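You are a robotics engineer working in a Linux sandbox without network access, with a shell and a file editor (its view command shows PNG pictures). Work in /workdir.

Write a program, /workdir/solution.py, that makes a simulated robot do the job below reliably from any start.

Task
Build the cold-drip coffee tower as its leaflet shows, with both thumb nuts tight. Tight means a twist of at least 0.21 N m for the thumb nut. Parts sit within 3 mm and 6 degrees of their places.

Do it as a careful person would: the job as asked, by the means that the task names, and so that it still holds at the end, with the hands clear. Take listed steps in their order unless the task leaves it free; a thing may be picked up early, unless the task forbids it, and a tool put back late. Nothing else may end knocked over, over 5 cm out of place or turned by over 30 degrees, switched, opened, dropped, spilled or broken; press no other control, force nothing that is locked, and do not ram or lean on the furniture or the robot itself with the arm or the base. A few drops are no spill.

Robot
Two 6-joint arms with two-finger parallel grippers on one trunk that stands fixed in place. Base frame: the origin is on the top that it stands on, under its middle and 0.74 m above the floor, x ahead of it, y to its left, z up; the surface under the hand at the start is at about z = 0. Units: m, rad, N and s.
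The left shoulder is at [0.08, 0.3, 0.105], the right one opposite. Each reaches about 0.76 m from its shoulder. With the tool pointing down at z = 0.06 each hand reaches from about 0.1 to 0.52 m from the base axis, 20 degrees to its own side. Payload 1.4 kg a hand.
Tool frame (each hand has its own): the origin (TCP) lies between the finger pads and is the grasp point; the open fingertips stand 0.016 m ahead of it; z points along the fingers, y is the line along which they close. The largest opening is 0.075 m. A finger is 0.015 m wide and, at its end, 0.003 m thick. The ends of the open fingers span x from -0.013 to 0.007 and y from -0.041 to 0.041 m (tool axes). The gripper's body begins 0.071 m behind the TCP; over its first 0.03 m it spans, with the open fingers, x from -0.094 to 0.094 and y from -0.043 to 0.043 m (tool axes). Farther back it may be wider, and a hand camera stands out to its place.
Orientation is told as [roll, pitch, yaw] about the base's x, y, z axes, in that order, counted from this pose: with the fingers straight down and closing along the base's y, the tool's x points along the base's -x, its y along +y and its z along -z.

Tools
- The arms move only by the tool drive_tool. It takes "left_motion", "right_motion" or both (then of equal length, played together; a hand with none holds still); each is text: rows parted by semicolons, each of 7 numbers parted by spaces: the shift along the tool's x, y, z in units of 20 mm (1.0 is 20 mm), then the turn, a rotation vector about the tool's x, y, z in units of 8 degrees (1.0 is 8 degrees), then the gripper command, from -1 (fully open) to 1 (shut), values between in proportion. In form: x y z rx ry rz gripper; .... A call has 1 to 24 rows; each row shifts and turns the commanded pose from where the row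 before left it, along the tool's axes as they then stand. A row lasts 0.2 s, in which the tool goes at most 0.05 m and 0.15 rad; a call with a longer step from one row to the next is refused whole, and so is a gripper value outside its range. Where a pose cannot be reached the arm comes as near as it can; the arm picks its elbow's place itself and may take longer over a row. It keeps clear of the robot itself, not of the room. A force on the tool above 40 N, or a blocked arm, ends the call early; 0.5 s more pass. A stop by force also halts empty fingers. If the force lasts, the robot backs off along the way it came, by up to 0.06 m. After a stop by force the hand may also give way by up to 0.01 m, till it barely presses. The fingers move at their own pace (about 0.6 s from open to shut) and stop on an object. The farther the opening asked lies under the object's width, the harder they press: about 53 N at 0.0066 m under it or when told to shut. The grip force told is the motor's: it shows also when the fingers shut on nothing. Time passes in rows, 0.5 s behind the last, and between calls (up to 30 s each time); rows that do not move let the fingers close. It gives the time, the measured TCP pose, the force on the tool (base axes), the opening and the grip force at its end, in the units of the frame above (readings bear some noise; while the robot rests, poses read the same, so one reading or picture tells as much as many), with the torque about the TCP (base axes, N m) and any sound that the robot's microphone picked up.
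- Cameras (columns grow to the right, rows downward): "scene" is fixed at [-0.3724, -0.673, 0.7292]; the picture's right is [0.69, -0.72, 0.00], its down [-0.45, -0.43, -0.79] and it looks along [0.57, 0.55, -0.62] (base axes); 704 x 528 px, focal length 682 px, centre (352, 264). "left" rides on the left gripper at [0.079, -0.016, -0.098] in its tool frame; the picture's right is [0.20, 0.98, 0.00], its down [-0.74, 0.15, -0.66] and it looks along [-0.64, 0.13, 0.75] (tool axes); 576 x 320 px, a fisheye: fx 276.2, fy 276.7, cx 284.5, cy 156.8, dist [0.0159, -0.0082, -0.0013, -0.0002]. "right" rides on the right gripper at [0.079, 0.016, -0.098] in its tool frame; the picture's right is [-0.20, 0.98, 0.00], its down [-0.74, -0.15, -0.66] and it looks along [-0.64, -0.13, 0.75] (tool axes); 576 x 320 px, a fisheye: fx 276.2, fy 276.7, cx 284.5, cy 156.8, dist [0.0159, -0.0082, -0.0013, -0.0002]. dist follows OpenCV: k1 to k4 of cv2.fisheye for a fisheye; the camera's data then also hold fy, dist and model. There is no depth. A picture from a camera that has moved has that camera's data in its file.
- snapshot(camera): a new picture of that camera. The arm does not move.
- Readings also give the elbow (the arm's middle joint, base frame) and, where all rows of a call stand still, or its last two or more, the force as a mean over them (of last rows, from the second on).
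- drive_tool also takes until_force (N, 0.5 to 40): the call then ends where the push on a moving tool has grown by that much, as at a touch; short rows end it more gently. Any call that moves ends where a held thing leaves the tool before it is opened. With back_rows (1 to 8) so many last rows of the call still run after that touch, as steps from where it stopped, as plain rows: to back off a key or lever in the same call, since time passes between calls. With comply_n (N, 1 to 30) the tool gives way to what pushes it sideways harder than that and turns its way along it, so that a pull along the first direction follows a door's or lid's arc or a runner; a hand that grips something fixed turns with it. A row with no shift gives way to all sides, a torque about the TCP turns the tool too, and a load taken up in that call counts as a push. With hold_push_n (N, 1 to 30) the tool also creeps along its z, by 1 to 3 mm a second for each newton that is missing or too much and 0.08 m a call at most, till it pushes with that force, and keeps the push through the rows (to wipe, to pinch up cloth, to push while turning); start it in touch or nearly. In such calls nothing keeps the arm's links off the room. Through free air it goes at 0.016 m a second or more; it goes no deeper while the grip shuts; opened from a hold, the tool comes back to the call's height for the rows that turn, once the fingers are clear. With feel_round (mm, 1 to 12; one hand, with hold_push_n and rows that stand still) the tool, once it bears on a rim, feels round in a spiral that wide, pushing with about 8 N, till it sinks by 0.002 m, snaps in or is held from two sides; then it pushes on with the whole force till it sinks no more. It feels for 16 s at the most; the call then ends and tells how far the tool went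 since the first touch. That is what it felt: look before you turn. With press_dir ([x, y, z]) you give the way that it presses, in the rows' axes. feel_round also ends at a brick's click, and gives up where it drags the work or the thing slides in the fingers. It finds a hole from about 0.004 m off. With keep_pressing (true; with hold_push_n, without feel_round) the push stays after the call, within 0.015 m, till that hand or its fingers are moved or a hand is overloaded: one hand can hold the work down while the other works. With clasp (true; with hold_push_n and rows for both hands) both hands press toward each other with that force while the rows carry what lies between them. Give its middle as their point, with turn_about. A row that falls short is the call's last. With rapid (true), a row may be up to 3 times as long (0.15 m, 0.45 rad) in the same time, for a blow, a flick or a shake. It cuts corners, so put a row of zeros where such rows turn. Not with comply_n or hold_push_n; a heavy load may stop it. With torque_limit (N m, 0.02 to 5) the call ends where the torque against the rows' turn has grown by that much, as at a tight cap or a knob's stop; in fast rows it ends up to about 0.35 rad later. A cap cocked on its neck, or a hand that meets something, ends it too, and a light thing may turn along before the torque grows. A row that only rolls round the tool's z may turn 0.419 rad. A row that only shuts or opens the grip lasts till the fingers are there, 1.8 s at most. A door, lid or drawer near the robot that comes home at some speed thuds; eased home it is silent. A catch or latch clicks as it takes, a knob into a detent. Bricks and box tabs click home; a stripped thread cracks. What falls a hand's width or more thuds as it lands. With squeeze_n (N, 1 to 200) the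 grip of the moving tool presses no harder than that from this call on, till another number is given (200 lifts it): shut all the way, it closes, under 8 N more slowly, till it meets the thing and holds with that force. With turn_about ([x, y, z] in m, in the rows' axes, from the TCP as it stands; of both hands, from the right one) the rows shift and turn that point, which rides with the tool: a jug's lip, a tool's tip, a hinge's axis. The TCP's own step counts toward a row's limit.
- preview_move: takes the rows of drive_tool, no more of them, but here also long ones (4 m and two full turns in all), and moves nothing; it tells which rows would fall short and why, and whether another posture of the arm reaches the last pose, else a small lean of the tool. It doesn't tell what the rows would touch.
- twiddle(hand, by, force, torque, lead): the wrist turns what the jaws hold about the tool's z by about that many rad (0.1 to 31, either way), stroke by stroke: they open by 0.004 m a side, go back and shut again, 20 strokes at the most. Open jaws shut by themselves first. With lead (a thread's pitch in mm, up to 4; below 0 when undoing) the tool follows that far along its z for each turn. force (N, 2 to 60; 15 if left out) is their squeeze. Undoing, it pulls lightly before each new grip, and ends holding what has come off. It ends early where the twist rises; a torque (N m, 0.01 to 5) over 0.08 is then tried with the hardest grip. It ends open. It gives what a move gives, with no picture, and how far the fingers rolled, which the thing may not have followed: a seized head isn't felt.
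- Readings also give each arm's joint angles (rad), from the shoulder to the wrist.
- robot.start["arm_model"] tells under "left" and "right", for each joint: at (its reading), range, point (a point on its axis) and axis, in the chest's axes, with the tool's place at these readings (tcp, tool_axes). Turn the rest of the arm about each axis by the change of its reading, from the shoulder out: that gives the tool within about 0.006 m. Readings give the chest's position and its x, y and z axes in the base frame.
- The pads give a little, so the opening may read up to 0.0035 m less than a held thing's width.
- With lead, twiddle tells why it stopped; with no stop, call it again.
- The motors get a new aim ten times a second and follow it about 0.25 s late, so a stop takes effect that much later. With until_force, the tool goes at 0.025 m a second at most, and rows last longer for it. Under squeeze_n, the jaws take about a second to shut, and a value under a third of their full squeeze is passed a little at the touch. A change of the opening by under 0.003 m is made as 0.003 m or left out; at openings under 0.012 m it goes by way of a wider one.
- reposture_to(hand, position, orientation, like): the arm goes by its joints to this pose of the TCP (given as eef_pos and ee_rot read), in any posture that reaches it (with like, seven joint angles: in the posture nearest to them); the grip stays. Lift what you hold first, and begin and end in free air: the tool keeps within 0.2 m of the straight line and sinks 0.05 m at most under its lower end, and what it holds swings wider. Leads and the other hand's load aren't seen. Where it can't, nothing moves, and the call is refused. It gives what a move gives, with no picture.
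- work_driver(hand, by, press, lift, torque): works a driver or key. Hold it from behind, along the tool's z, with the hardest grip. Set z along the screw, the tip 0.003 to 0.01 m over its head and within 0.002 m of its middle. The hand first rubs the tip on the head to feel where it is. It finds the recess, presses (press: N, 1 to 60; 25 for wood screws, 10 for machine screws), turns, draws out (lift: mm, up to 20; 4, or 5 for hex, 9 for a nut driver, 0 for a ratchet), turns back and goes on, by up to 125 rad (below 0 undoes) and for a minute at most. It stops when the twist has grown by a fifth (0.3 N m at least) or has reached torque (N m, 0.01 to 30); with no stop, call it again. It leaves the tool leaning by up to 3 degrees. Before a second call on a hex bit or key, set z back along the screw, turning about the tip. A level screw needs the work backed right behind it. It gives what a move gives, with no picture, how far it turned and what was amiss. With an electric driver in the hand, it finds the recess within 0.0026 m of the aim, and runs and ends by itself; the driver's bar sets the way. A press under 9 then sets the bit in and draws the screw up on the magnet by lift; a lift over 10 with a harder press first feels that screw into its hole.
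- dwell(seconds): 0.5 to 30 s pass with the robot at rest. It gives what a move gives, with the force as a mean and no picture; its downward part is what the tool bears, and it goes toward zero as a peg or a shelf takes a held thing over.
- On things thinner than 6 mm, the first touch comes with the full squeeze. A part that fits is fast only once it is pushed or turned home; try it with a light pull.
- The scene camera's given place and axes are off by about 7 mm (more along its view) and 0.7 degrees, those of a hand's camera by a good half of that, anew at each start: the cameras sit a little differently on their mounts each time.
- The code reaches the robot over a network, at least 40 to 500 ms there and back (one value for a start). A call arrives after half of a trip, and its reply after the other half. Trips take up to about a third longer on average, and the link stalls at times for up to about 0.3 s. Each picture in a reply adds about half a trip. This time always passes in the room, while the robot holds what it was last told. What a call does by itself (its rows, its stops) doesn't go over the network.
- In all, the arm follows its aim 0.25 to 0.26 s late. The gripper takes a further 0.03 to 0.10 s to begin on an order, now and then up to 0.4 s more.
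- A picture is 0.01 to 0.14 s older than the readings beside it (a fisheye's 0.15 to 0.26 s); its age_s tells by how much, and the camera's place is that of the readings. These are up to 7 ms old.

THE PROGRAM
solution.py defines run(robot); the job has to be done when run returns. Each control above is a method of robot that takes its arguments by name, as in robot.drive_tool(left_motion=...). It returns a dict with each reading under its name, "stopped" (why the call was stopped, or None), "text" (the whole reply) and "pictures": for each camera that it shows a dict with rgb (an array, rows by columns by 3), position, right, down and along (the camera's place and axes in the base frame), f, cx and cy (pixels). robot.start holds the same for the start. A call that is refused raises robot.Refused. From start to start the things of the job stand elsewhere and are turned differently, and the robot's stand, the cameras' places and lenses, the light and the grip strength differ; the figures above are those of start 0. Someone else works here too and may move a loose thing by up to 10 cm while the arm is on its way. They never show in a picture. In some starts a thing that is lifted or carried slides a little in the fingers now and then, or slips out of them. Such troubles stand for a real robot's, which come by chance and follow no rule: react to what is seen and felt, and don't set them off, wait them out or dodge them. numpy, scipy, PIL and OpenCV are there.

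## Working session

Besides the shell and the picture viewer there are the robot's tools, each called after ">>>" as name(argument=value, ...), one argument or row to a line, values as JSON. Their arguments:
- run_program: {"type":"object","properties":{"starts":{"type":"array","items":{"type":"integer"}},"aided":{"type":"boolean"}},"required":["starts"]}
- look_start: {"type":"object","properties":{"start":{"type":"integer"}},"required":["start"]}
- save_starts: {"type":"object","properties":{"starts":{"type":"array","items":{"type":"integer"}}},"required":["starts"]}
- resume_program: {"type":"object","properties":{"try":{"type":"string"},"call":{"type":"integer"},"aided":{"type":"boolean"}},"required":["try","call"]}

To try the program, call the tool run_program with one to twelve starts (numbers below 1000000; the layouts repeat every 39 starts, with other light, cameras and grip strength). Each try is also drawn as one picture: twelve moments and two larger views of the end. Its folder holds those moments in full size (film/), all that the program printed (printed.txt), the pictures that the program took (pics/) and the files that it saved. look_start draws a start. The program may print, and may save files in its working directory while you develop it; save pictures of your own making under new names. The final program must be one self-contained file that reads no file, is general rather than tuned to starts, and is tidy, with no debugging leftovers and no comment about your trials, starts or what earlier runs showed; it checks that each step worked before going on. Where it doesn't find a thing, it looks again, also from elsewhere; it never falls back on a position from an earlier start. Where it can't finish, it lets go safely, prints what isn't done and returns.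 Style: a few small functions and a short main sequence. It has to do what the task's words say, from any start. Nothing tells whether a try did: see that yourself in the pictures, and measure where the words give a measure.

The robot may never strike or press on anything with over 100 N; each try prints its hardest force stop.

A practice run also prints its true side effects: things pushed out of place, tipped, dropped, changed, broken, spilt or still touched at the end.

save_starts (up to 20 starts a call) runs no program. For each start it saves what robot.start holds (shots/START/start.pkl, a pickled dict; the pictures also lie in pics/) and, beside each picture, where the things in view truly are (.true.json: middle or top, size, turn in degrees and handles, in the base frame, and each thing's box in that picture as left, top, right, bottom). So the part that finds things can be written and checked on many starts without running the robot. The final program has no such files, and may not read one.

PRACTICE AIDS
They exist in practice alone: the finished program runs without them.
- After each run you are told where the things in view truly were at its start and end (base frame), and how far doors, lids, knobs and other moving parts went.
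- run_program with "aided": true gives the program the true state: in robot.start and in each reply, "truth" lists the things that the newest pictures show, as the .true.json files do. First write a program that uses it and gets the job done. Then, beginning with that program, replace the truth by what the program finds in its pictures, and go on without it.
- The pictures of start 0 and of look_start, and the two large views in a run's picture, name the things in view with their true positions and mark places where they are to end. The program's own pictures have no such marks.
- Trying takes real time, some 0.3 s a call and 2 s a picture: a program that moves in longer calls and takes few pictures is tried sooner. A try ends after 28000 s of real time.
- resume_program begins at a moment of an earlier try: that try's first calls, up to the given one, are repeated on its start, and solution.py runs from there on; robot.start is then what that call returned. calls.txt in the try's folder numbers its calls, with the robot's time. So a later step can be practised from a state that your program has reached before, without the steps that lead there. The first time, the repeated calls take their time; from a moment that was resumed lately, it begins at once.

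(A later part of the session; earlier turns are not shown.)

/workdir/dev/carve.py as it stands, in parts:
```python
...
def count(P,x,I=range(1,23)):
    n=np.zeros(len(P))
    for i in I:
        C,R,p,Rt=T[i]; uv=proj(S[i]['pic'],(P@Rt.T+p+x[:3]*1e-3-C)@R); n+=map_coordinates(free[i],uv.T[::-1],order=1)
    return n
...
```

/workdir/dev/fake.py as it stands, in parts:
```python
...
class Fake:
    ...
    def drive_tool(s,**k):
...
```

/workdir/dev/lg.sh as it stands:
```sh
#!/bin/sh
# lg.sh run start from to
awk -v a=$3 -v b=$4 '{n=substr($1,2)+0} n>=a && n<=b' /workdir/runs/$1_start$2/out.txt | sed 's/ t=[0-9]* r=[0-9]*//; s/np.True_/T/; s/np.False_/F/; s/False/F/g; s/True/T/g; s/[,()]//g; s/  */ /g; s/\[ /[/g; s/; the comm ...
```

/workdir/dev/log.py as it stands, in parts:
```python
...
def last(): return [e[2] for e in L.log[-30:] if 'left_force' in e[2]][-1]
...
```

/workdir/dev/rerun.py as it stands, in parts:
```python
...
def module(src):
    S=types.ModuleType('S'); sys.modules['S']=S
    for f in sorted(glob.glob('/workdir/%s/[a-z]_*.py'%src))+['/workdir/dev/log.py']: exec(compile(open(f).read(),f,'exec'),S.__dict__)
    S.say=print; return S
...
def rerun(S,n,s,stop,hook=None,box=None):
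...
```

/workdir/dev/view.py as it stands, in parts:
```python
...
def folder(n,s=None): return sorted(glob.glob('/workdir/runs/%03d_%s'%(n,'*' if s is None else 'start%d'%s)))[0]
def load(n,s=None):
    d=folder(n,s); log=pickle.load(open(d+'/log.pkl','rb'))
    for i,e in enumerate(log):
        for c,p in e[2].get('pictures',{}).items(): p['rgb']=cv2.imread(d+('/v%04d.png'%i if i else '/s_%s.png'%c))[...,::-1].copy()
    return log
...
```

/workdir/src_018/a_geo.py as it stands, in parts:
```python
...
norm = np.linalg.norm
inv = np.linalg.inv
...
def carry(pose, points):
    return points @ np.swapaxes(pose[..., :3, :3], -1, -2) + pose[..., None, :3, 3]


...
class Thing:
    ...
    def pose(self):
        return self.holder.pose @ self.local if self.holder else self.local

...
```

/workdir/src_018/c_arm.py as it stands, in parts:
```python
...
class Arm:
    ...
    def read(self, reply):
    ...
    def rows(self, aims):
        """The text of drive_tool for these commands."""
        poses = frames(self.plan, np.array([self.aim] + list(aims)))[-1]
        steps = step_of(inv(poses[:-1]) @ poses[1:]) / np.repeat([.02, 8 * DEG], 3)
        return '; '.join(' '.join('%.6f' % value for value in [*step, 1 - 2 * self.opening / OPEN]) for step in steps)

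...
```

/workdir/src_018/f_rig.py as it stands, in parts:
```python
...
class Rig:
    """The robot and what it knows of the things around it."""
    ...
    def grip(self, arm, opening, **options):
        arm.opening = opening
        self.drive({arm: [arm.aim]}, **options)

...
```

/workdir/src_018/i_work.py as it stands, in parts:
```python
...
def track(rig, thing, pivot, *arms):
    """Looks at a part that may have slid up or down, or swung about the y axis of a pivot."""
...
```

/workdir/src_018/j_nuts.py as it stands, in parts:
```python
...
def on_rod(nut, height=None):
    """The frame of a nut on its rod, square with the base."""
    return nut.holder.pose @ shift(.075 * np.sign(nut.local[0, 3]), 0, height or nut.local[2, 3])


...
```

```bash
cd /workdir; for s in 40 55 59 61 63 73 75 62 76 48 56; do echo "== $s $(grep CHECKPOINT runs/018_start$s/out.txt | tail -1)"; grep -h 'STROKE.*firm\|DONE screw' runs/018_start$s/out.txt | sed 's/.*DONE screw.*/|/; s/.*STROKE \([-0-9]*\) firm z \([0-9.]*\).*nut \[[^]]*\] \([-0-9.]*\) base.*TW \(.*\)/\1:\3\4/; s/.*STROKE \([-0-9]*\) firm.*TW \(.*\)/\1:?\2/; s/, /,/g' | awk '{a[n++]=$0} $0=="|"{for(i=(n>4?n-4:0);i<n;i++) printf "%s ", a[i]; print ""; n=0}'; grep -h REVIEW runs/018_start$s/out.txt | sed 's/.*REVIEW//; s/  */ /g; s/\[ /[/g; s/ m0//g; s/0\.\([0-9]\)/.\1/g' | cut -c1-330; done
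```

```text
== 40 [1058 t=1843 r=4681] CHECKPOINT 15 cpu 227 MB 320
17:-88.0[10,40,56] 12:-84.0[46,20] | 
5:49.0[59] 4:46.0[68] | 
 [] carafe [-.7 .7 .8]; tube [-1.1 .2 .4]; tube [.3 .5 .6]; shelf [-.5 .6 .6]; grounds [-1. .3 .8]; strainer [-.7 -.4 .1]; tube [-.4 .6 1. ]; tube [.2 .2 .5]; shelf [0. .4 .8]; nut [-.3 .4 -6.9]; nut [.5 .3 -7.1]; flask [-.3 -.4 .4]; lid [.2 -.4 .3]
== 55 [1461 t=2766 r=6421] CHECKPOINT 15 cpu 332 MB 449
68:90.0[16,10,13,14,13,17,18,19,18,29] 27:72.0[27,37,47,27] 4:68.0[57] | 
12:-28.0[45,66] 12:-28.0[-1,65] | 
 [] carafe [-.9 -.4 .9]; tube [-1.2 -.6 .3]; tube [.4 .1 .6]; shelf [-.9 -.1 .5]; grounds [-.6 -2. 1.2]; strainer [.9 -2.6 .6]; tube [-.7 .4 .1]; tube [.2 .3 .8]; shelf [-.5 0. .7]; nut [-.7 .9 -7.2]; nut [-.1 .4 -6.9]; flask [-.3 -.3 .7]; lid [-.1 .3 .2]
== 59 [1088 t=2089 r=4965] CHECKPOINT 15 cpu 247 MB 366
11:166.0[44,59] 4:166.0[52] | 
27:16.0[31,13,33,54] 4:14.0[59] | 
 [] carafe [-1. -1.1 .8]; tube [-.7 -.7 .4]; tube [.7 .7 .5]; shelf [-.7 -0. .2]; grounds [-.1 .8 .6]; strainer [1.3 .9 .3]; tube [.3 -.3 .5]; tube [-.3 .1 .4]; shelf [-.6 -.4 .5]; nut [-.6 -.2 -7.4]; nut [.2 .3 -7.3]; flask [.9 -.5 .4]; lid [1.4 -.2 -0. ]
== 61 [982 t=1797 r=4970] CHECKPOINT 15 cpu 208 MB 313
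12:-22.0[50,61] 4:-26.0[72] | 
4:-128.0[52] 3:-131.0[60] | 
 [] carafe [-.2 -0. .8]; tube [-.1 0. .5]; tube [.7 .2 .5]; shelf [.7 1. .5]; grounds [.2 2.4 .8]; strainer [-.4 3.4 -1. ]; tube [-0. -.2 .9]; tube [.4 .6 .6]; shelf [-.1 -.2 .2]; nut [.1 -.7 -7.2]; nut [.7 .1 -7.4]; flask [.1 .3 .5]; lid [-.7 .1 .1]
== 63 [1012 t=1881 r=5601] CHECKPOINT 15 cpu 194 MB 322
19:130.0[19,43,55] 19:129.0[23,3,56] | 
54:127.0[17,19,15,12,14,14,14,13,15] 39:99.0[10,25,23,40,47,63] 3:96.0[71] | 
 [] carafe [0. 1.3 .8]; tube [0. -.9 .5]; tube [.6 .1 .6]; shelf [-.5 -.2 .4]; grounds [1.7 -0. 1.1]; strainer [2.7 1.4 -.5]; tube [-.1 -.7 .8]; tube [.1 0. .7]; shelf [0. -.3 .6]; nut [-1.1 -.1 -7.2]; nut [-.2 -.3 -6.9]; flask [.3 .3 .6]; lid [.5 .8 .5]
== 73 [1023 t=2034 r=5111] CHECKPOINT 15 cpu 239 MB 334
19:70.0[-1,48,64] 19:70.0[25,5,63] | 
27:-163.0[24,2,49,55] 4:-164.0[50] | 
 [] carafe [-.5 -2.1 .8]; tube [.2 -.5 .4]; tube [.6 -.1 .5]; shelf [-.1 -1. .6]; grounds [-.8 .9 .7]; strainer [-1.6 .4 -0. ]; tube [0. -.6 .3]; tube [.4 -.4 .4]; shelf [0. -.7 .5]; nut [-.7 -.6 -7.4]; nut [.2 .1 -7.4]; flask [.8 -1. .6]; lid [1.3 -.3 .3]
== 75 [1054 t=1797 r=5591] CHECKPOINT 15 cpu 275 MB 342
23:-179.0[16,32,49,58] 9:-180.0[45,26] | 
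26:-32.0[35,10,16,50] 12:-32.0[49,26] | 
 [] carafe [-.2 .5 .8]; tube [-.3 .6 .7]; tube [.3 -.8 .7]; shelf [-.5 .4 .5]; grounds [-.2 .3 .9]; strainer [-.2 -1.5 .6]; tube [-.6 1.4 1.1]; tube [.1 -.2 .5]; shelf [-.3 .6 .5]; nut [-.2 1.7 -7.4]; nut [.4 .6 -7.5]; flask [-1.3 -.7 .7]; lid [-.9 .6 .3]
== 62 [980 t=2137 r=5237] CHECKPOINT 15 cpu 224 MB 386
11:158.0[8,56] 12:157.0[10,56] | 
12:-172.0[40,57] 11:-171.0[17,57] | 
 [] carafe [-1.8 -0. 1. ]; tube [.2 .7 .5]; tube [-.3 .7 .6]; shelf [.5 .3 .6]; grounds [-1.8 -.1 .8]; strainer [-2.6 -.3 .1]; tube [-.1 -.1 .5]; tube [.2 .1 -0. ]; shelf [-.1 -1.3 .5]; nut [-.9 -.2 -7.3]; nut [0. -.6 -7.1]; flask [-.1 .1 .7]; lid [.6 .2 .7]
== 76 [1021 t=1963 r=4867] CHECKPOINT 15 cpu 243 MB 371
19:109.0[37,48,62] 19:103.0[10,43,75] | 
19:88.0[33,44,58] 18:83.0[8,43,75] | 
 [] carafe [.2 -.5 1. ]; tube [-.6 0. .4]; tube [.2 -.2 .3]; shelf [-.5 -.2 .4]; grounds [1.3 1.6 .7]; strainer [1.7 2.2 .1]; tube [-.2 -.1 .3]; tube [.5 -.3 .4]; shelf [-.2 .3 .5]; nut [-.3 -0. -7.4]; nut [.2 .4 -7.4]; flask [1.1 -.7 .5]; lid [-.1 -.2 .5]
== 48 [999 t=1723 r=4749] CHECKPOINT 15 cpu 240 MB 350
19:40.0[-3,46,59] 19:39.0[23,0,58] | 
60:-147.0[20,19,24,28,39,19,-4,45,57] 16:-148.0[16,-5,61] | 
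 [] carafe [-.8 -1.3 .7]; tube [-.3 .2 .2]; tube [-.5 .4 .3]; shelf [-.4 -.2 .3]; grounds [-.5 .4 .4]; strainer [-.4 -.6 .2]; tube [.1 -.2 .7]; tube [.2 -.1 .3]; shelf [-.7 -.5 .5]; nut [-.7 -.3 -7.3]; nut [.2 .1 -7.5]; flask [-.6 .7 .5]; lid [.1 .6 .4]
== 56 [939 t=1625 r=4415] CHECKPOINT 15 cpu 218 MB 336
4:31.0[54] 4:30.0[53] | 
68:-6.0[14,14,15,16,17,18,18,-2,29,38] 12:-12.0[49,37] 5:-17.0[61] | 
 [] carafe [-.9 -1.5 1. ]; tube [-.4 -.2 .4]; tube [.4 .3 .4]; shelf [-.5 -.6 .6]; grounds [-1.6 -.2 .9]; strainer [-1.9 .7 0. ]; tube [-.5 .2 .3]; tube [.4 0. .8]; shelf [-.5 -.9 .8]; nut [.2 -.4 -7. ]; nut [.7 -.5 -7.2]; flask [-.8 -1. .6]; lid [-.5 .2 .6]
```

View /workdir/runs/018_start56/film.png

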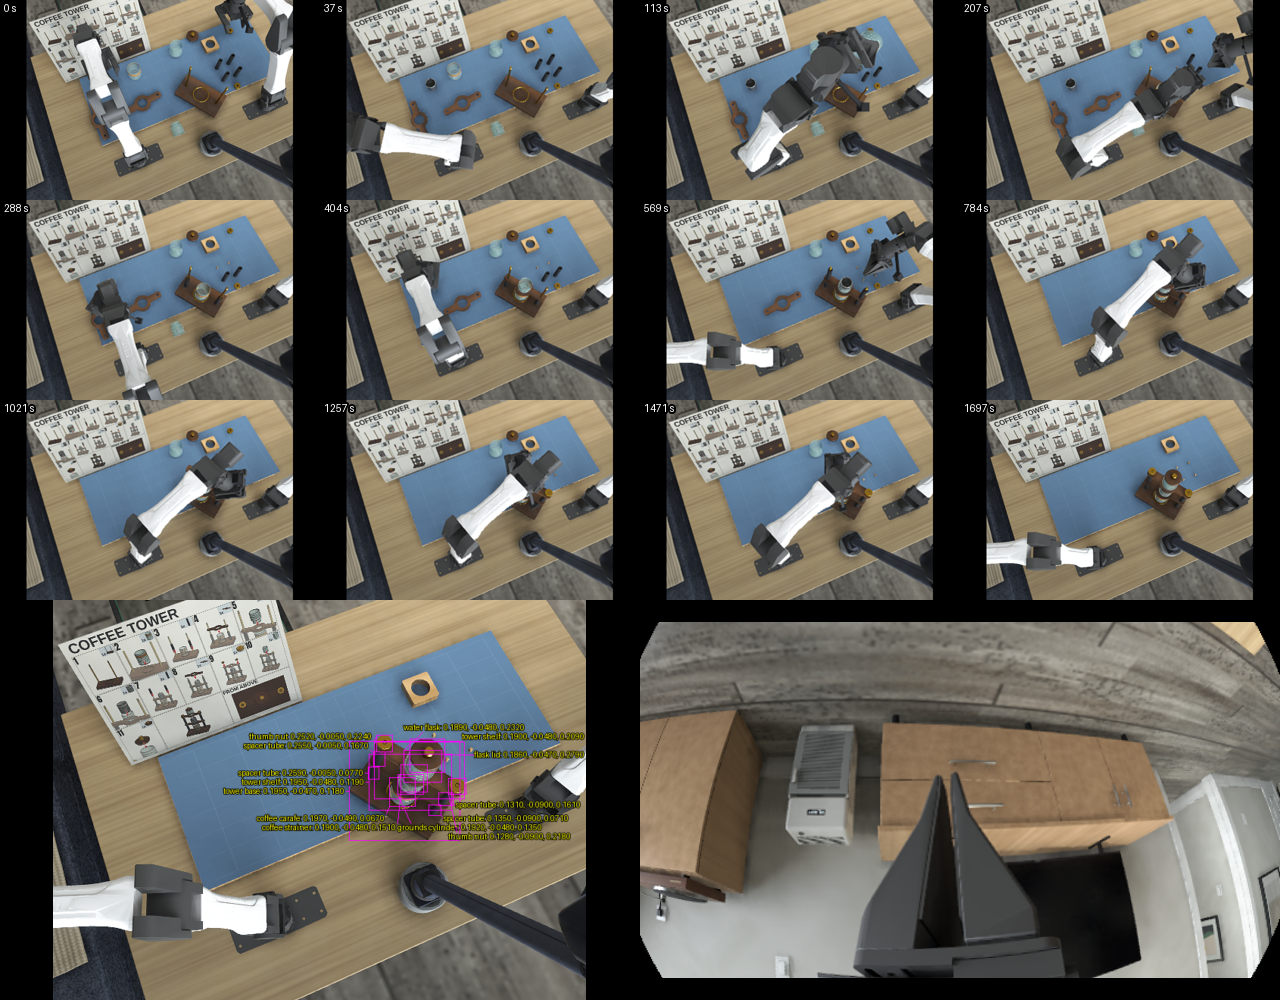

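```bash
cd /workdir; cat > dev/errs.py <<'E'
# true lateral errors of the middle parts against the tower's axis (from the tubes), and the base's travel
import sys,pickle,numpy as np,glob
for d in sorted(glob.glob('/workdir/runs/%s_start*'%sys.argv[1])):
    log=pickle.load(open(d+'/log.pkl','rb')); last={}; track=[]
    for i,e in enumerate(log):
        T=e[2].get('truth') or []
        for t in T:
            if t['name']=='tower base': track.append((i,np.array(t['centre']),t['yaw'],t['tilt']))
        if i>len(log)-40:
            for t in T: last[t['name'],round(t['centre'][2]/.03),round(t['centre'][0]/.1),round(t['centre'][1]/.1)]=t
    by=lambda n:np.array([t['centre'] for k,t in last.items() if k[0]==n])
    sh=by('tower shelf'); lo,hi=sh[sh[:,2].argmin()],sh[sh[:,2].argmax()]; b=by('tower base')[-1]
    ax=(hi-lo)/np.linalg.norm(hi-lo) if track[-1][3]>0 else np.array([0,0,1.]); o=lo if track[-1][3]>0 else b
    s=''
    for n in 'coffee carafe','grounds cylinder','coffee strainer','water flask','flask lid':
        p=by(n)[-1]-o; s+=' %s %.1f/%d'%(n.split()[n[0] in 'cwf'][:4],1e3*np.linalg.norm(p-ax*(p@ax)),[t for k,t in last.items() if k[0]==n][-1]['tilt'])
    jumps=[(b[0],int(1e3*np.linalg.norm(a[1]-b[1])),b[2]-a[2]) for a,b in zip(track,track[1:]) if np.linalg.norm(a[1]-b[1])>.0025 or abs(a[2]-b[2])>1.5]
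    print(d[-7:],s,'| base tilt',track[0][3],track[-1][3],'jumps',jumps)
E
python dev/errs.py 018; grep -h PRINT runs/018_start*/out.txt -H | sed 's/runs.018_//; s/.out.txt//; s/ r=[0-9]*//' | grep -v "is built" | cut -c1-120
```

```text
start40  cara 1.0/0 grou 1.0/0 stra 2.2/0 flas 1.4/0 lid 0.0/0 | base tilt 0 0 jumps []
start48  cara 1.4/0 grou 0.0/0 stra 0.0/0 flas 1.0/0 lid 1.0/0 | base tilt 0 0 jumps [(650, 3, 0.0), (659, 3, 0.0)]
start55  cara 1.0/0 grou 2.2/0 stra 3.6/0 flas 1.0/0 lid 1.4/0 | base tilt 0 0 jumps [(1313, 5, 1.0), (1316, 4, 0.0)]
start56  cara 1.3/3 grou 2.1/3 stra 3.2/3 flas 0.3/3 lid 1.0/3 | base tilt 0 3 jumps [(506, 6, 0.0), (594, 4, 1.0), (598, 6, 0.0), (604, 2, -2.0)]
start59  cara 1.4/0 grou 0.0/0 stra 1.4/0 flas 1.0/0 lid 2.0/0 | base tilt 0 0 jumps []
start61  cara 1.8/8 grou 1.1/8 stra 3.1/8 flas 1.2/8 lid 1.7/8 | base tilt 8 8 jumps [(366, 3, 0.0), (369, 3, 0.0), (864, 7, 0.0), (867, 7, 0.0)]
start62  cara 2.0/0 grou 1.4/0 stra 2.2/0 flas 1.0/0 lid 1.4/0 | base tilt 0 0 jumps []
start63  cara 2.7/2 grou 1.7/2 stra 2.5/2 flas 0.3/2 lid 0.7/2 | base tilt 2 2 jumps []
start73  cara 2.2/0 grou 1.0/0 stra 2.0/0 flas 1.4/0 lid 2.2/0 | base tilt 0 0 jumps []
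start75  cara 0.0/0 grou 0.0/0 stra 0.0/0 flas 1.4/0 lid 2.2/0 | base tilt 0 0 jumps []
start76  cara 1.0/0 grou 2.0/0 stra 3.0/0 flas 2.0/0 lid 1.0/0 | base tilt 0 0 jumps []
start48:[361 t=537] PRINT Setback at the shelf: the shelf is not where it was. 
start55:[101 t=195] PRINT Setback at the tube: the tube slid in the fingers. 
start55:[112 t=222] PRINT Setback at the tube: the tube is not where it was. 
start55:[373 t=703] PRINT Setback at the shelf: no way to take the shelf. 
start55:[665 t=1201] PRINT Setback at the shelf: stopped in row 6 (left hand): the held thing left the tool; the command
start55:[728 t=1339] PRINT Setback at the shelf: stopped in row 5 (left hand): the held thing left the tool; the command
start55:[796 t=1490] PRINT Setback at the shelf: a pose is out of reach. 
start55:[804 t=1509] PRINT Setback at the shelf: the shelf is not where it was. 
start56:[85 t=157] PRINT Setback at the tube: no clear way for the left arm. 
start59:[54 t=110] PRINT Setback at the carafe: the carafe is not where it was. 
start59:[1004 t=1908] PRINT Setback at the lid: the lid is not where it was. 
start61:[69 t=127] PRINT Setback at the carafe: the carafe did not go in. 
start62:[250 t=520] PRINT Setback at the strainer: the strainer is not where it was. 
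start73:[949 t=1858] PRINT Setback at the lid: stopped in row 6 (left hand): the held thing left the tool; the commanded
start75:[665 t=1133] PRINT Setback at the nut: the nut did not go in. 
start75:[990 t=1726] PRINT Setback at the lid: the lid did not go in. 
start76:[266 t=468] PRINT Setback at the strainer: stopped in row 6 (left hand): the held thing left the tool; the comma
start76:[903 t=1722] PRINT Setback at the flask: stopped in row 6 (right hand): the held thing left the tool; the comman
```

```bash
cd /workdir; cat > dev/rel.py <<'E'
# true place of some parts against the lower shelf, whenever it changes
import sys,pickle,numpy as np
for s in sys.argv[2:]:
    log=pickle.load(open('/workdir/runs/%s_start%s/log.pkl'%(sys.argv[1],s),'rb')); b=None; prev={}; out={}
    for i,e in enumerate(log):
        T=e[2].get('truth') or []
        for t in T:
            if t['name']=='tower base': b=np.array(t['centre'])
        for t in T:
            if t['name'] in('grounds cylinder','coffee strainer') and b is not None:
                p=((np.array(t['centre'])-b)*1e3).round().astype(int)
                if np.hypot(*p[:2])<9 and p[2]<62 and (t['name'] not in prev or abs(p-prev[t['name']]).sum()>1): prev[t['name']]=p; out.setdefault(t['name'],[]).append('%d:%d,%d,%d'%(i,*p))
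    for k,v in out.items(): print(s,k[:8],' '.join(v))
E
python dev/rel.py 018 55 76 40 62 73; grep -h -A22 "ENTER strainer" runs/018_start55/out.txt | sed 's/ t=[0-9]* r=[0-9]*//; s/[,()]//g; s/  */ /g; s/\[ /[/g' | cut -c1-150
```

```text
55 grounds  486:-3,6,44 491:0,1,35 494:0,0,33 495:-1,0,35 498:-1,2,20 501:0,1,17 506:-1,-1,17 1106:0,0,17 1109:1,-1,17 1191:2,-2,17 1312:1,-1,17
55 coffee s 546:0,-1,56 549:0,-2,46 554:0,-1,43 555:0,-1,33 1109:2,-2,33 1191:3,-3,33 1220:2,-2,33 1314:1,-1,33 1316:3,-2,33 1329:2,-3,33 1347:3,-2,33
76 grounds  224:0,-1,49 225:0,-2,50 228:-1,0,35 235:1,-1,19 238:1,-1,17 525:0,0,17 778:2,0,17 819:1,-1,17 833:2,0,17 834:1,-1,17 884:2,0,17 1016:1,-1,17 1018:2,0,17
76 coffee s 341:0,-1,53 344:0,-1,44 347:2,0,33 525:1,-1,33 526:2,0,33 798:3,1,33 807:2,0,33 808:3,1,33 832:2,0,33 884:3,1,33
40 grounds  288:-3,0,51 293:-2,0,36 299:-1,0,20 302:-1,1,17 347:0,0,17 540:1,1,17 645:0,0,17 696:-2,0,17 697:-1,-1,17 784:-2,0,17 952:-1,1,17
40 coffee s 341:0,1,55 344:0,1,45 347:0,1,33 564:1,0,33 668:-1,1,33 945:-2,2,33
62 grounds  226:1,0,51 227:0,0,50 229:-1,0,37 230:-1,-1,38 232:-1,0,32 233:-2,1,33 235:-2,1,35 236:-1,0,36 238:-1,-2,17 621:0,-1,17 705:-1,-2,17
62 coffee s 335:-1,-2,53 338:-1,-2,43 341:0,-1,44 342:-1,-3,33 447:0,-2,33 705:-1,-3,33
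73 grounds  219:-3,5,53 224:-2,1,38 226:-1,1,36 229:0,1,35 230:-1,1,34 231:-1,1,36 234:-1,0,23 237:-1,0,20 240:0,1,18 242:0,0,17
73 coffee s 275:0,0,53 278:0,1,45 281:1,2,33
[527] ENTER strainer drop 0.012
[533] look lr strainer 182/0.56 err[5. -2.3 0.9] tilt 0.5/0 | at [-3.3 3.8 170.2] lean [0.1 -0.5] | base 275/0.69 err[4.9 -2.4 -0.5] tilt 0.3/0 yaw 32
[534] slide miss [0.1 1.1 1.8] F [0.1 -2.5 2.7]
[538] creep 4 miss [[-0.1 -0.2 0.7]]
[540] look lr strainer 192/0.62 err[5.3 -2.1 0.2] tilt 0.6/1 | at [-0.8 -0.5 156.5] lean [0.6 0.5] | base 273/0.71 err[4.8 -2.4 -0.5] tilt 0.2/0 yaw 3
[543] creep 3 miss [[0.4 0.0 0.4]]
[545] look lr strainer 192/0.63 err[4.9 -2.5 0.9] tilt 0.7/1 | at [0.4 -0.6 156.2] lean [0.5 0.6] | base 270/0.67 err[4.5 -2.4 -0.5] tilt 0.2/0 yaw 32
[545] creep 0 miss [[0.5 0.3 0.2]]
[546] slide miss [0.3 0.1 3. ] F [1.8 -1.1 2.7]
[548] look lr strainer 124/0.55 err[3.9 -1.9 0.5] tilt 0.7/1 | at [-0.5 -0.4 143.8] lean [0.3 0.6] | base 281/0.72 err[4.3 -2.5 -0.6] tilt 0.2/0 yaw 3
[548] ENTERED True
[549] slide miss [0.3 -0.4 2.2] F [1.4 -1.7 3.1]
[551] look lr strainer 107/0.58 err[4.1 -1.6 0.4] tilt 0.7/1 | at [-0.8 -1.4 133.7] lean [0.2 0.6] | base 292/0.68 err[4.3 -2.3 -0.5] tilt 0.2/0 yaw 3
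[554] creep 3 miss [[0.3 0.0 -0.7]]
[554] RELEASE off [-0.2 -0.4 11.3 -0.1 0.0 -0.0]
[555] grip l 63.4 -> 64.0 0.1
[556] slide miss [1.5 2.3 1.8] F [0.9 2.9 -4.0]
[558] look lr strainer 75/0.72 err[4.9 -1.6 -0.4] tilt 1.6/0 | at [0.9 -1.3 120. ] lean [-1.2 0.8] | base 255/0.69 err[4.1 -2.1 -0.6] tilt 0.3/0 yaw 3
[558] DONE mount strainer setbacks 0 err[4.9 -1.6 -0.4] tilt 1.6/0 [0.9 -1.3 120. ]
[558] CHECKPOINT 6 cpu 213 MB 371
[558] TAKE tube right cost 2.2 at [-3.7917 3.1816 68.5355] t 45
[559] grip l 4.0 -> 3.6 0.1
[562] grip r 38.0 -> 38.0 0.0
```

```bash
cd /workdir; f(){ echo "-- $1"; dev/lg.sh 018 $1 $2 $3 175 | grep -v "grip . 41\|slide miss.*xx" | sed 's/| at.*| base/| base/; s/before: //'; }; f 55 1098 1112; f 55 1306 1318; f 56 498 510; f 56 590 606; f 48 645 660
```

```text
-- 55
[1102] STROKE 27 firm z 205.32 w 0.0264 58.3 F [3.7 4.0 3.7] M 0.25 nut [0.13 0.065 0.223] 72.0 base [0.191 0.109 0.12] 35.0 0 TW [27 37 47 27]
[1103] slide miss [0.3 -1.1 0.8] F [-5.3 -3.7 -4.9]
[1104] look r nut 64/0.59 err[2.2 2.2 -1.5] tilt 1.8/0 | base 14/0.58 err[5.7 -2.8 -1.3] tilt 0.1/0 yaw 32.4/35.0
[1104] creep 0 miss [[0.1 -1.1 0.7]]
[1105] grip r 0.0 -> 25.2 58.1
[1109] STROKE 4 firm z 205.41 w 0.0252 57.9 F [4.3 3.1 3.4] M 0.54 nut [0.13 0.065 0.223] 68.0 base [0.191 0.109 0.12] 35.0 0 TW [57]
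[1110] slide miss [-0.5 -1.2 -0.3] F [-5.2 -3.5 -4.9]
[1110] DONE screw nut setbacks 0 err[2.2 2.2 -1.5] tilt 1.8/0 [-75.2 1.4 205.4]
[1110] CHECKPOINT 11 cpu 304 MB 449
[1110] TAKE nut left cost 2.8 at [7.3091 2.6603 19.364 ] t 45
[1111] grip r 4.0 -> 4.8 0.0
-- 55
[1306] slide miss [3.5 1.1 4.3] F [1.2 3.1 -3.1]
[1307] look l nut 94/0.66 err[5.8 -5.1 1.1] tilt 0.6/0 | base 0/0.00 err[5.5 -2.6 0.3] tilt 0.6/0 yaw 32.6/35.0
[1311] creep 4 miss [[-0.3 -0.1 -1.2]]
[1312] grip l 0.0 -> 25.6 15.4
[1313] # drive_tool ['stopped in row 15 left hand: the held thing left the tool']
[1316] STROKE 82 free z 206.17 w 0.0004 0.1 F [1.4 0.8 1.0] M -0.03 nut [0.253 0.153 0.223] -17.0 base [0.192 0.109 0.12] 36.0 0 TW 
[1317] slide miss [-0.9 -1.6 2.6] F [0.9 2.9 -2.9]
[1318] look l nut 88/0.67 err[5.3 -5.3 1. ] tilt 0.6/0 | base 0/0.00 err[5. -2.6 0.3] tilt 0.6/0 yaw 32.5/36.0
-- 56
[498] slide miss [0.9 0.2 0.2] F [2.0 6.0 -5.8]
[499] look l nut 77/0.60 err[-5. -3.5 2.2] tilt 0.5/0 | base 16/0.57 err[-4.3 -4.4 0.7] tilt 0.1/0 yaw 33.4/34.0
[502] creep 3 miss [[-0.5 -1.0 -0.1]]
[503] grip l 0.0 -> 25.9 11.0
[505] STROKE 85 free z 211.78 w 0.0256 8.8 F [-4.9 4.2 -0.8] M 0.15 nut [0.144 -0.092 0.228] 38.0 base [0.207 -0.05 0.12] 34.0 0 TW 
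[506] slide miss [0.3 0.3 1.1] F [1.7 6.0 -6.2]
[507] look l nut 80/0.74 err[-5.7 -2.6 2.8] tilt 2.4/3 | base 14/0.55 err[-5. -3.6 1.4] tilt 2.9/3 yaw 32.9/34.0
-- 56
[590] STROKE 84 free z 207.63 w 0.0259 13.2 F [-4.9 3.7 -0.2] M 0.31 nut [0.133 -0.086 0.22] 43.0 base [0.201 -0.047 0.119] 34.0 3 TW 
[591] slide miss [0.5 0.8 -0. ] F [2.6 5.4 -4.6]
[592] look l nut 86/0.61 err[-6.2 -1.9 2.9] tilt 4.1/3 | base 16/0.62 err[-4.1 -3.5 1.3] tilt 3.7/3 yaw 33.0/34.0
[592] creep 0 miss [[0.5 0.8 0.1]]
[593] grip l 0.0 -> 26.6 12.0
[594] # drive_tool ['stopped in row 14 left hand: the held thing left the tool']
[597] STROKE 84 free z 207.39 w 0.0076 32.3 F [-2.0 0.0 0.2] M 0.07 nut [0.144 -0.092 0.223] 41.0 base [0.206 -0.049 0.12] 35.0 0 TW 
[598] slide miss [-1.9 -5.5 6.5] F [1.4 3.9 -2.9]
[599] look l nut 84/0.60 err[-6.4 -1.5 2.6] tilt 4.1/3 | base 12/0.57 err[-4.6 -2.7 1.4] tilt 3.6/3 yaw 33.6/35.0
[603] creep 4 miss [[0.5 0.0 -3.7]]
[604] grip l 0.0 -> 26.3 12.1
[606] STROKE 83 free z 207.26 w 0.0101 0.1 F [-0.8 5.0 -2.9] M 0.11 nut [0.131 -0.09 0.218] 38.0 base [0.198 -0.048 0.118] 34.0 2 TW 
-- 48
[646] STROKE 84 free z 206.21 w 0.0256 15.3 F [0.2 -5.3 1.1] M 0.28 nut [0.3 0.266 0.223] 65.0 base [0.3 0.191 0.12] -90.0 0 TW 
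[647] slide miss [-0.7 -0.7 0.3] F [-1.0 3.8 -2.8]
[648] look l nut 91/0.57 err[1.8 1.7 1.5] tilt 1.5/0 | base 0/0.00 err[3.6 2.2 1.1] tilt 0.4/0 yaw -89.8/-90.0
[648] creep 0 miss [[-0.7 -0.6 -0.0]]
[649] grip l 0.0 -> 26.3 13.3
[650] # drive_tool ['stopped in row 15 left hand: the held thing left the tool']
[653] STROKE 82 free z 206.06 w 0.0086 1.5 F [-4.4 2.3 1.8] M -0.03 nut [0.3 0.265 0.223] 62.0 base [0.301 0.19 0.12] -90.0 0 TW 
[654] slide miss [-0.9 1.3 -1.2] F [-0.5 3.5 -3.0]
[655] look l nut 96/0.64 err[2. 2.7 1.5] tilt 1.5/0 | base 0/0.00 err[2.9 3.2 1.2] tilt 0.3/0 yaw -89.6/-90.0
[657] creep 2 miss [[-0.2 -0.8 0.9]]
[658] grip l 0.0 -> 25.9 12.5
[659] # drive_tool ['stopped in row 16 left hand: the held thing left the tool']
```

View /workdir/start0/pics/000_scene.png

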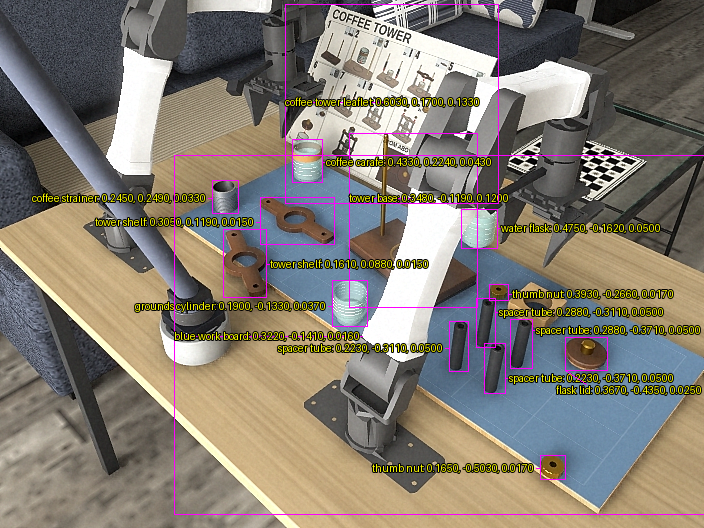

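```bash
cd /workdir; cat > dev/drift.py <<'E'
# true offsets from the base's middle at the checkpoints (level towers only)
import sys,pickle,numpy as np,glob,re
for d in sorted(sum([glob.glob('/workdir/runs/%s_start*'%r) for r in sys.argv[1:]],[])):
    txt=open(d+'/out.txt').read(); ck={int(b):int(a) for a,b in re.findall(r'\[(\d+) t.*CHECKPOINT (\d+)',txt)}
    if 15 not in ck: continue
    log=pickle.load(open(d+'/log.pkl','rb')); st={}; rows={}; ck[16]=len(log)-1
    for i,e in enumerate(log):
        for t in e[2].get('truth') or []: st[t['name']]=t
        for k in 1,5,6,9,11,13,16:
            if ck[k]==i: rows[k]=dict(st)
    if st['tower base']['tilt']: continue
    o=lambda k,n:'%d,%d'%tuple(((np.array(rows[k][n]['centre'])-rows[k]['tower base']['centre'])[:2]*1e3).round())
    print(d[14:],'| car',*[o(k,'coffee carafe') for k in(1,9,16)],'| gro',*[o(k,'grounds cylinder') for k in(5,6,9,11,13,16)],'| str',*[o(k,'coffee strainer') for k in(6,9,11,13,16)],'| slips',len(re.findall('# drive_tool.*left the tool',txt)),'strokes',txt.count('STROKE'))
    size={n:t['size'] for n,t in st.items()}
print(size)
E
python dev/drift.py 017 018
```

```text
017_start2 | car -1,-1 -2,0 -2,0 | gro 1,0 0,0 0,0 0,0 1,0 1,0 | str 1,-1 1,-1 1,-1 1,0 1,0 | slips 0 strokes 59
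017_start20 | car 0,1 2,1 1,1 | gro 0,0 0,0 0,0 0,-1 -3,1 -3,1 | str 0,-1 0,-1 0,-2 -4,1 -4,1 | slips 1 strokes 68
017_start3 | car -1,-1 -2,-1 -1,-1 | gro -1,0 -1,0 -1,0 -1,0 -1,0 -1,0 | str -1,0 -1,0 -1,0 -1,0 -1,0 | slips 0 strokes 53
017_start4 | car -1,0 -2,-1 -2,-1 | gro -1,1 -1,0 -1,0 -1,1 -1,0 -1,0 | str -2,0 -2,0 -2,0 -3,-1 -3,-1 | slips 1 strokes 58
017_start6 | car 0,1 -1,1 -1,1 | gro 0,1 0,0 0,0 0,1 0,1 0,1 | str 0,0 0,1 0,1 0,1 0,1 | slips 0 strokes 59
018_start40 | car -1,0 -1,0 0,1 | gro 0,1 0,0 0,0 -1,0 -1,0 -1,0 | str 0,1 0,1 -2,1 -2,1 -2,1 | slips 1 strokes 61
018_start48 | car -1,1 -1,1 -1,1 | gro 0,0 0,0 0,0 0,1 0,0 0,0 | str 1,0 1,0 0,1 0,0 0,0 | slips 3 strokes 60
018_start55 | car 0,-1 0,-1 0,-1 | gro -1,-1 -1,-1 -1,-1 1,-1 1,-2 1,-2 | str 0,-1 0,-1 2,-2 3,-2 3,-2 | slips 12 strokes 63
018_start59 | car -1,1 -2,1 -1,1 | gro 0,0 0,0 0,0 1,0 0,0 0,0 | str 1,-1 1,-1 2,-1 1,-1 1,-1 | slips 1 strokes 60
018_start62 | car 1,-1 0,-2 0,-2 | gro -2,-2 -2,-2 -1,-1 -1,-2 -1,-1 -1,-1 | str -1,-3 0,-2 -1,-3 -1,-2 -1,-2 | slips 0 strokes 64
018_start73 | car -1,1 -2,0 -2,1 | gro 0,0 0,0 0,0 0,1 0,1 0,1 | str 1,2 1,2 1,2 0,2 0,2 | slips 3 strokes 52
018_start75 | car 0,1 0,0 0,0 | gro 0,-1 -1,-1 -1,-1 -1,0 0,0 0,0 | str 0,-1 0,-1 0,-1 0,0 0,0 | slips 0 strokes 61
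018_start76 | car -1,-1 0,0 0,-1 | gro 1,-1 1,0 1,0 1,0 2,0 2,0 | str 2,0 2,0 2,0 3,0 3,0 | slips 3 strokes 57
{'tower base': [0.2, 0.11, 0.219], 'coffee carafe': [0.058, 0.058, 0.066], 'spacer tube': [0.018, 0.018, 0.08], 'tower shelf': [0.18, 0.072, 0.01], 'grounds cylinder': [0.052, 0.052, 0.054], 'coffee strainer': [0.044, 0.044, 0.046], 'water flask': [0.058, 0.058, 0.079], 'flask lid': [0.058, 0.058, 0.03], 'thumb nut': [0.028, 0.028, 0.014], 'blue work board': [0.86, 0.33, 0.032], 'coffee tower leaflet': [0.42, 0.193, 0.265]}
```

```bash
cd /workdir; export OMP_NUM_THREADS=1 OPENBLAS_NUM_THREADS=1; cat > dev/strokes.py <<'E'
# per stroke: where the nut's axis lies in the tool frame at the grip and at the end, and how the base moved
import sys; sys.path.insert(0,'/workdir/dev')
from rerun import *
import re
run=int(sys.argv[1]); S=module('src_%03d'%run); S.say=lambda *a:0; grip=S.Rig.grip; st={}
def base(rig):
    u=[t for t in rig.robot.truth if t['name']=='tower base']; return u and (np.array(u[0]['centre']),u[0]['tilt'])
def grip2(rig,arm,o,**k):
    F=sys._getframe(1)
    if F.f_code.co_name!='stroke': return grip(rig,arm,o,**k)
    nut=F.f_locals['nut']; rel=lambda:(S.carry(S.inv(arm.pose)@S.on_rod(nut),np.array([[0,0,.0135]]))[0]-[-.001,0,.01])*1e3
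    if o==0: st['a']=rel(); st['b']=base(rig); grip(rig,arm,o,**k); st['a2']=rel(); st['w']=arm.width; return
    b=base(rig); e=rel(); w=arm.width; F2=arm.pose[:3,:3].T@arm.force; grip(rig,arm,o,**k)
    print(rig.robot.i,'firm' if F.f_locals['firm'] else 'free','%.0f'%np.degrees(rig.turned),'t%.0f'%np.degrees(np.arccos(-arm.pose[2,2])),st['a'].round(1),'->',e.round(1),'open',rel().round(1),'w %.1f %.1f'%(1e3*st['w'],1e3*w),'base',(b and st['b']) and (((b[0]-st['b'][0])*1e3).round()[:2],b[1]),flush=True)
S.Rig.grip=grip2
for s in map(int,sys.argv[2:]):
    ck={int(b):int(a) for a,b in re.findall(r'\[(\d+) t.*CHECKPOINT (\d+)',open(folder(run,s)+'/out.txt').read())}
    for k in 11,13: print('==',s,k); rerun(S,run,s,ck[k])
E
python dev/strokes.py 18 55 > /tmp/a.txt 2>&1 & python dev/strokes.py 18 76 75 > /tmp/b.txt 2>&1; wait; cat /tmp/a.txt | sed 's/array//; s/[(),]//g; s/  */ /g; s/\[ /[/g' | awk 'NR%2==0 || /==/'; cat /tmp/b.txt | sed 's/array//; s/[(),]//g; s/  */ /g; s/\[ /[/g' | awk 'NR%4==0 || /==/'
```

```text
== 55 11
958 free 90 t45 [-1.5 -1.5 -0.1] -> [-1.3 -0. 0.4] open [-1.4 1.2 1. ] w 26.8 26.4 base [0. 0.] 0
971 free 89 t46 [-0.7 -0.8 -0.1] -> [-0.7 -0.7 -0.2] open [-0.7 0.7 -1. ] w 25.6 25.6 base [0. 0.] 0
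981 free 89 t45 [-1. 0. -0.3] -> [-0.5 0.4 -0.1] open [-0.6 1.1 0.4] w 25.6 25.6 base [0. 0.] 0
991 free 89 t45 [-0.2 0.1 -0.5] -> [0.6 0.6 -1.3] open [0.8 1. -0.8] w 25.6 25.6 base [0. 0.] 0
1001 free 89 t45 [-0.3 -0.5 0.1] -> [-0.1 0.4 -0.4] open [-0.7 0.8 -0.6] w 25.2 25.2 base [-1. 0.] 0
1011 free 89 t45 [-0.9 0.2 -0.1] -> [1.2 0.8 -0.1] open [1.5 0.4 0.1] w 25.2 25.2 base [0. 0.] 0
1021 free 90 t46 [0.6 0. -0. ] -> [0.7 0.6 -0.7] open [0.7 0.3 -0.6] w 25.6 25.6 base [0. 0.] 0
1031 free 89 t46 [-0.2 -0.8 -0.2] -> [0.6 1. -1.5] open [-0.1 1.5 -2.6] w 25.6 25.6 base [0. 0.] 0
1042 free 90 t45 [-1.5 0.2 -0.6] -> [-0.7 0.5 -1. ] open [-0.4 0.5 -0.9] w 25.6 25.6 base [0. 0.] 0
1053 free 90 t45 [0.3 0.3 -0.8] -> [1. 0.7 -1.4] open [1.1 0.5 -1.3] w 25.6 25.6 base [0. 0.] 0
1064 free 89 t46 [-1.6 -0.6 -0.6] -> [-0.9 1. -1.4] open [-0.8 0.9 -1.3] w 25.6 25.6 base [0. 0.] 0
1075 free 90 t45 [1.3 0.2 -0.3] -> [1.2 0.9 -0.5] open [0.8 0.7 -0.3] w 25.6 25.6 base [0. 0.] 0
1102 firm 27 t45 [-0.4 -0.7 -1. ] -> [1.2 -1.2 -2.9] open [1. -0.8 -2.7] w 26.8 26.4 base [0. 0.] 0
== 55 13
1167 free 79 t50 [0.7 0.5 -0.1] -> [0.4 1. -0.2] open [0.1 0. -0.4] w 26.8 25.2 base [0. 0.] 0
1181 free 80 t51 [-0.6 0.4 -0.6] -> [0.2 1.5 -1.6] open [0.4 1.1 -1.5] w 26.8 26.8 base [0. 0.] 0
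1191 free 80 t51 [0.3 -0.1 0.6] -> [0.6 4.2 0.2] open [1.3 3.5 1. ] w 26.8 25.6 base [-1. 1.] 1
1203 free 79 t50 [-0.1 0.2 0.5] -> [-2.7 1.5 0.9] open [-2.7 0.3 1.2] w 26.8 25.2 base [0. 0.] 0
1215 free 80 t51 [0.9 0.2 1.3] -> [-0.4 1. 0.8] open [-0.5 0.2 1.1] w 26.8 25.2 base [0. 0.] 0
1225 free 79 t51 [0.5 0. -0.7] -> [-0.7 1.1 0.5] open [-0.8 0.6 0.7] w 26.8 25.2 base [-1. 0.] 0
1235 free 80 t50 [0.6 -0.4 0.2] -> [-1.2 1.2 1.3] open [-0.6 0.7 1.5] w 26.8 25.2 base [-1. 0.] 0
1245 free 80 t50 [-1. -0.5 0.5] -> [-2.7 0.3 1.1] open [-2.9 -0.3 1.4] w 26.8 25.2 base [0. 0.] 0
1255 free 79 t51 [1.4 -0.2 0.4] -> [0.2 0.6 0.8] open [0.2 -0.1 1. ] w 26.8 25.2 base [0. 0.] 0
1265 free 79 t50 [0.6 -0.4 0.2] -> [-0.7 0.4 0.7] open [0.1 -0.4 0.7] w 26.8 25.2 base [0. 0.] 0
1276 free 79 t50 [0.3 0.4 -0.8] -> [-1. 0.3 -0.4] open [-0.9 -0.1 -0.3] w 26.8 25.6 base [0. 0.] 0
1286 free 80 t50 [-0.8 -0.4 0. ] -> [-3. 0.8 0.7] open [-3.2 0.3 1.1] w 26.8 25.6 base [-1. 0.] 0
1298 free 79 t53 [-0.1 0.1 0. ] -> [10.5 -1.8 1.4] open [10.3 -2.2 1.6] w 26.4 0.0 base [0. 0.] 0
1316 free 82 t55 [-1. -0. -0.5] -> [13.4 4.2 -1.9] open [13.8 4.3 -2.1] w 25.6 0.4 base [-4. 2.] 2
1332 free 81 t53 [-1. 0.4 -0.2] -> [11.4 0.4 0.5] open [11.2 0.1 0.6] w 25.6 0.0 base [0. 0.] 0
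1346 free 80 t53 [0.2 0.3 0.5] -> [9.7 -4.3 3. ] open [10. -4.6 3. ] w 25.6 0.0 base [0. 0.] 0
1364 free 80 t53 [-1.2 0.2 -0.4] -> [10.8 -3.3 1.4] open [10.7 -4.1 1.8] w 25.2 0.0 base [0. 0.] 0
1379 firm 12 t51 [0.4 0.9 -0.2] -> [0.7 -0.5 -1.1] open [0.8 0.7 -0.8] w 24.8 24.8 base [0. 0.] 0
== 76 11
538 free 95 t50 [-0.9 -0.8 -0.4] -> [-1.7 0. -0.8] open [-1.1 0.1 -0.8] w 25.8 25.5 base [0. 0.] 0
558 free 94 t50 [-0.9 -0.6 0.2] -> [-0.3 -0.6 -0.4] open [0.6 -1.3 -0.4] w 25.5 25.5 base [0. 0.] 0
578 free 95 t50 [0.9 0.3 -0.6] -> [0.1 -0.5 -0.3] open [0.2 -0.4 -0.2] w 25.8 25.5 base [0. 0.] 0
599 free 95 t50 [-0.7 0.2 0. ] -> [-0.7 -0.2 -0.3] open [-0.5 -0.6 0.4] w 25.8 25.5 base [0. 0.] 0
619 free 95 t50 [0.1 -0.3 0.4] -> [0.4 -0.5 -0.8] open [1.7 -1.4 0.5] w 25.5 25.7 base [0. 0.] 0
639 free 95 t51 [-0.3 -0.9 -0.3] -> [0.3 -0.4 -2. ] open [0. -2.5 1.5] w 26.2 25.7 base [0. 0.] 0
672 firm 19 t51 [-0.3 0. 0.7] -> [0.4 -0.8 -0.1] open [0.5 -1.3 -0.2] w 26.4 24.8 base [0. 0.] 0
== 76 13
737 free 79 t45 [-0.8 -0.2 -0. ] -> [0. 0.3 -0.6] open [-0.5 0.5 -0.5] w 27.2 27.2 base [0. 0.] 0
758 free 80 t45 [-0.9 0.6 0.4] -> [-0.7 0.4 -0.4] open [-0.8 0.4 -0.2] w 27.0 26.9 base [0. 0.] 0
778 free 79 t45 [-0.6 0.3 -0.1] -> [1.2 0.4 -0.1] open [1. 1.1 0.2] w 26.9 25.3 base [-1. 0.] 0
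798 free 80 t45 [-0.5 -0.3 0.6] -> [0.1 1.3 -0.4] open [1.1 1.6 0.7] w 26.7 25.7 base [-1. 0.] 1
819 free 79 t45 [0.2 0.4 -0.9] -> [0.5 0.2 -1.8] open [0.5 0.1 -1.8] w 26.0 25.5 base [0. 0.] 0
839 free 79 t45 [-0.1 0. -0.2] -> [0.1 0.5 -0.3] open [0.2 0.6 -0.3] w 26.5 26.0 base [0. 0.] 0
861 free 79 t45 [0.1 0.7 -0.4] -> [0.3 0.4 -0.9] open [0.6 2.3 -0.9] w 26.7 26.5 base [0. -1.] 0
== 75 11
517 free 109 t65 [0.1 -0.2 0.5] -> [-1.8 -0.5 2.4] open [-1.7 -0.6 2.6] w 27.0 25.5 base [0. 0.] 0
538 free 110 t65 [-1. 0.1 -1.4] -> [-0.2 -0.4 -3.9] open [-2.1 -2.2 -1.2] w 27.3 25.5 base [0. 0.] 0
561 free 110 t65 [0.5 0.8 0.3] -> [0.4 -0. 0.4] open [-0.6 1.7 1.4] w 27.3 25.5 base [0. 0.] 0
584 free 110 t66 [-1.1 -0.6 0.4] -> [0.3 -0.3 -3.2] open [1. 0.5 -3.7] w 27.3 25.5 base [0. 0.] 0
605 free 110 t65 [-1. -0.1 -0.3] -> [-0.1 -0.3 -3.1] open [-0.9 -1. -1.6] w 27.3 25.5 base [0. 0.] 0
625 free 109 t65 [0.5 0.6 -0.1] -> [-0.5 -0.4 1.1] open [-1.9 -1.2 0.1] w 27.0 25.8 base [0. 0.] 0
== 75 13
746 free 80 t41 [0.3 0.5 0.9] -> [1.7 0.3 -0.5] open [1.1 0.4 1.2] w 27.0 25.5 base [0. 0.] 0
766 free 79 t41 [-0.1 0.5 0.4] -> [1.5 0.5 -0.5] open [0.6 -0.7 -0.1] w 27.0 25.5 base [0. 0.] 0
786 free 80 t40 [0.3 0.2 -0. ] -> [0. 0.2 0.2] open [1.2 -0.4 0.5] w 26.7 25.5 base [0. 1.] 0
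807 free 79 t40 [0.1 0. -0.3] -> [-0.3 0.4 0.3] open [-0.7 -1. 0.3] w 26.7 25.5 base [0. 0.] 0
827 free 79 t40 [0.9 -0.2 0. ] -> [1.3 0.3 0.1] open [0.9 -0.4 0.4] w 26.7 26.4 base [0. 0.] 0
848 free 79 t40 [0.5 0.1 -1.1] -> [1.2 -0. -1.5] open [0.9 0.1 -1.4] w 26.7 26.4 base [0. 0.] 0
869 free 80 t40 [0.8 -0.8 0.8] -> [1. -0.1 0.9] open [0.8 -0.1 0.5] w 26.7 26.4 base [0. 0.] 0
891 free 79 t40 [-0.8 0.4 -0.7] -> [-1.9 -0.8 0.4] open [-1.1 -1.1 0.1] w 27.0 27.0 base [0. 0.] 0
911 free 79 t40 [-0.9 0. -0.1] -> [-0.3 -0.6 0.3] open [-0.2 -1.4 0.3] w 27.3 26.7 base [0. 0.] 0
```

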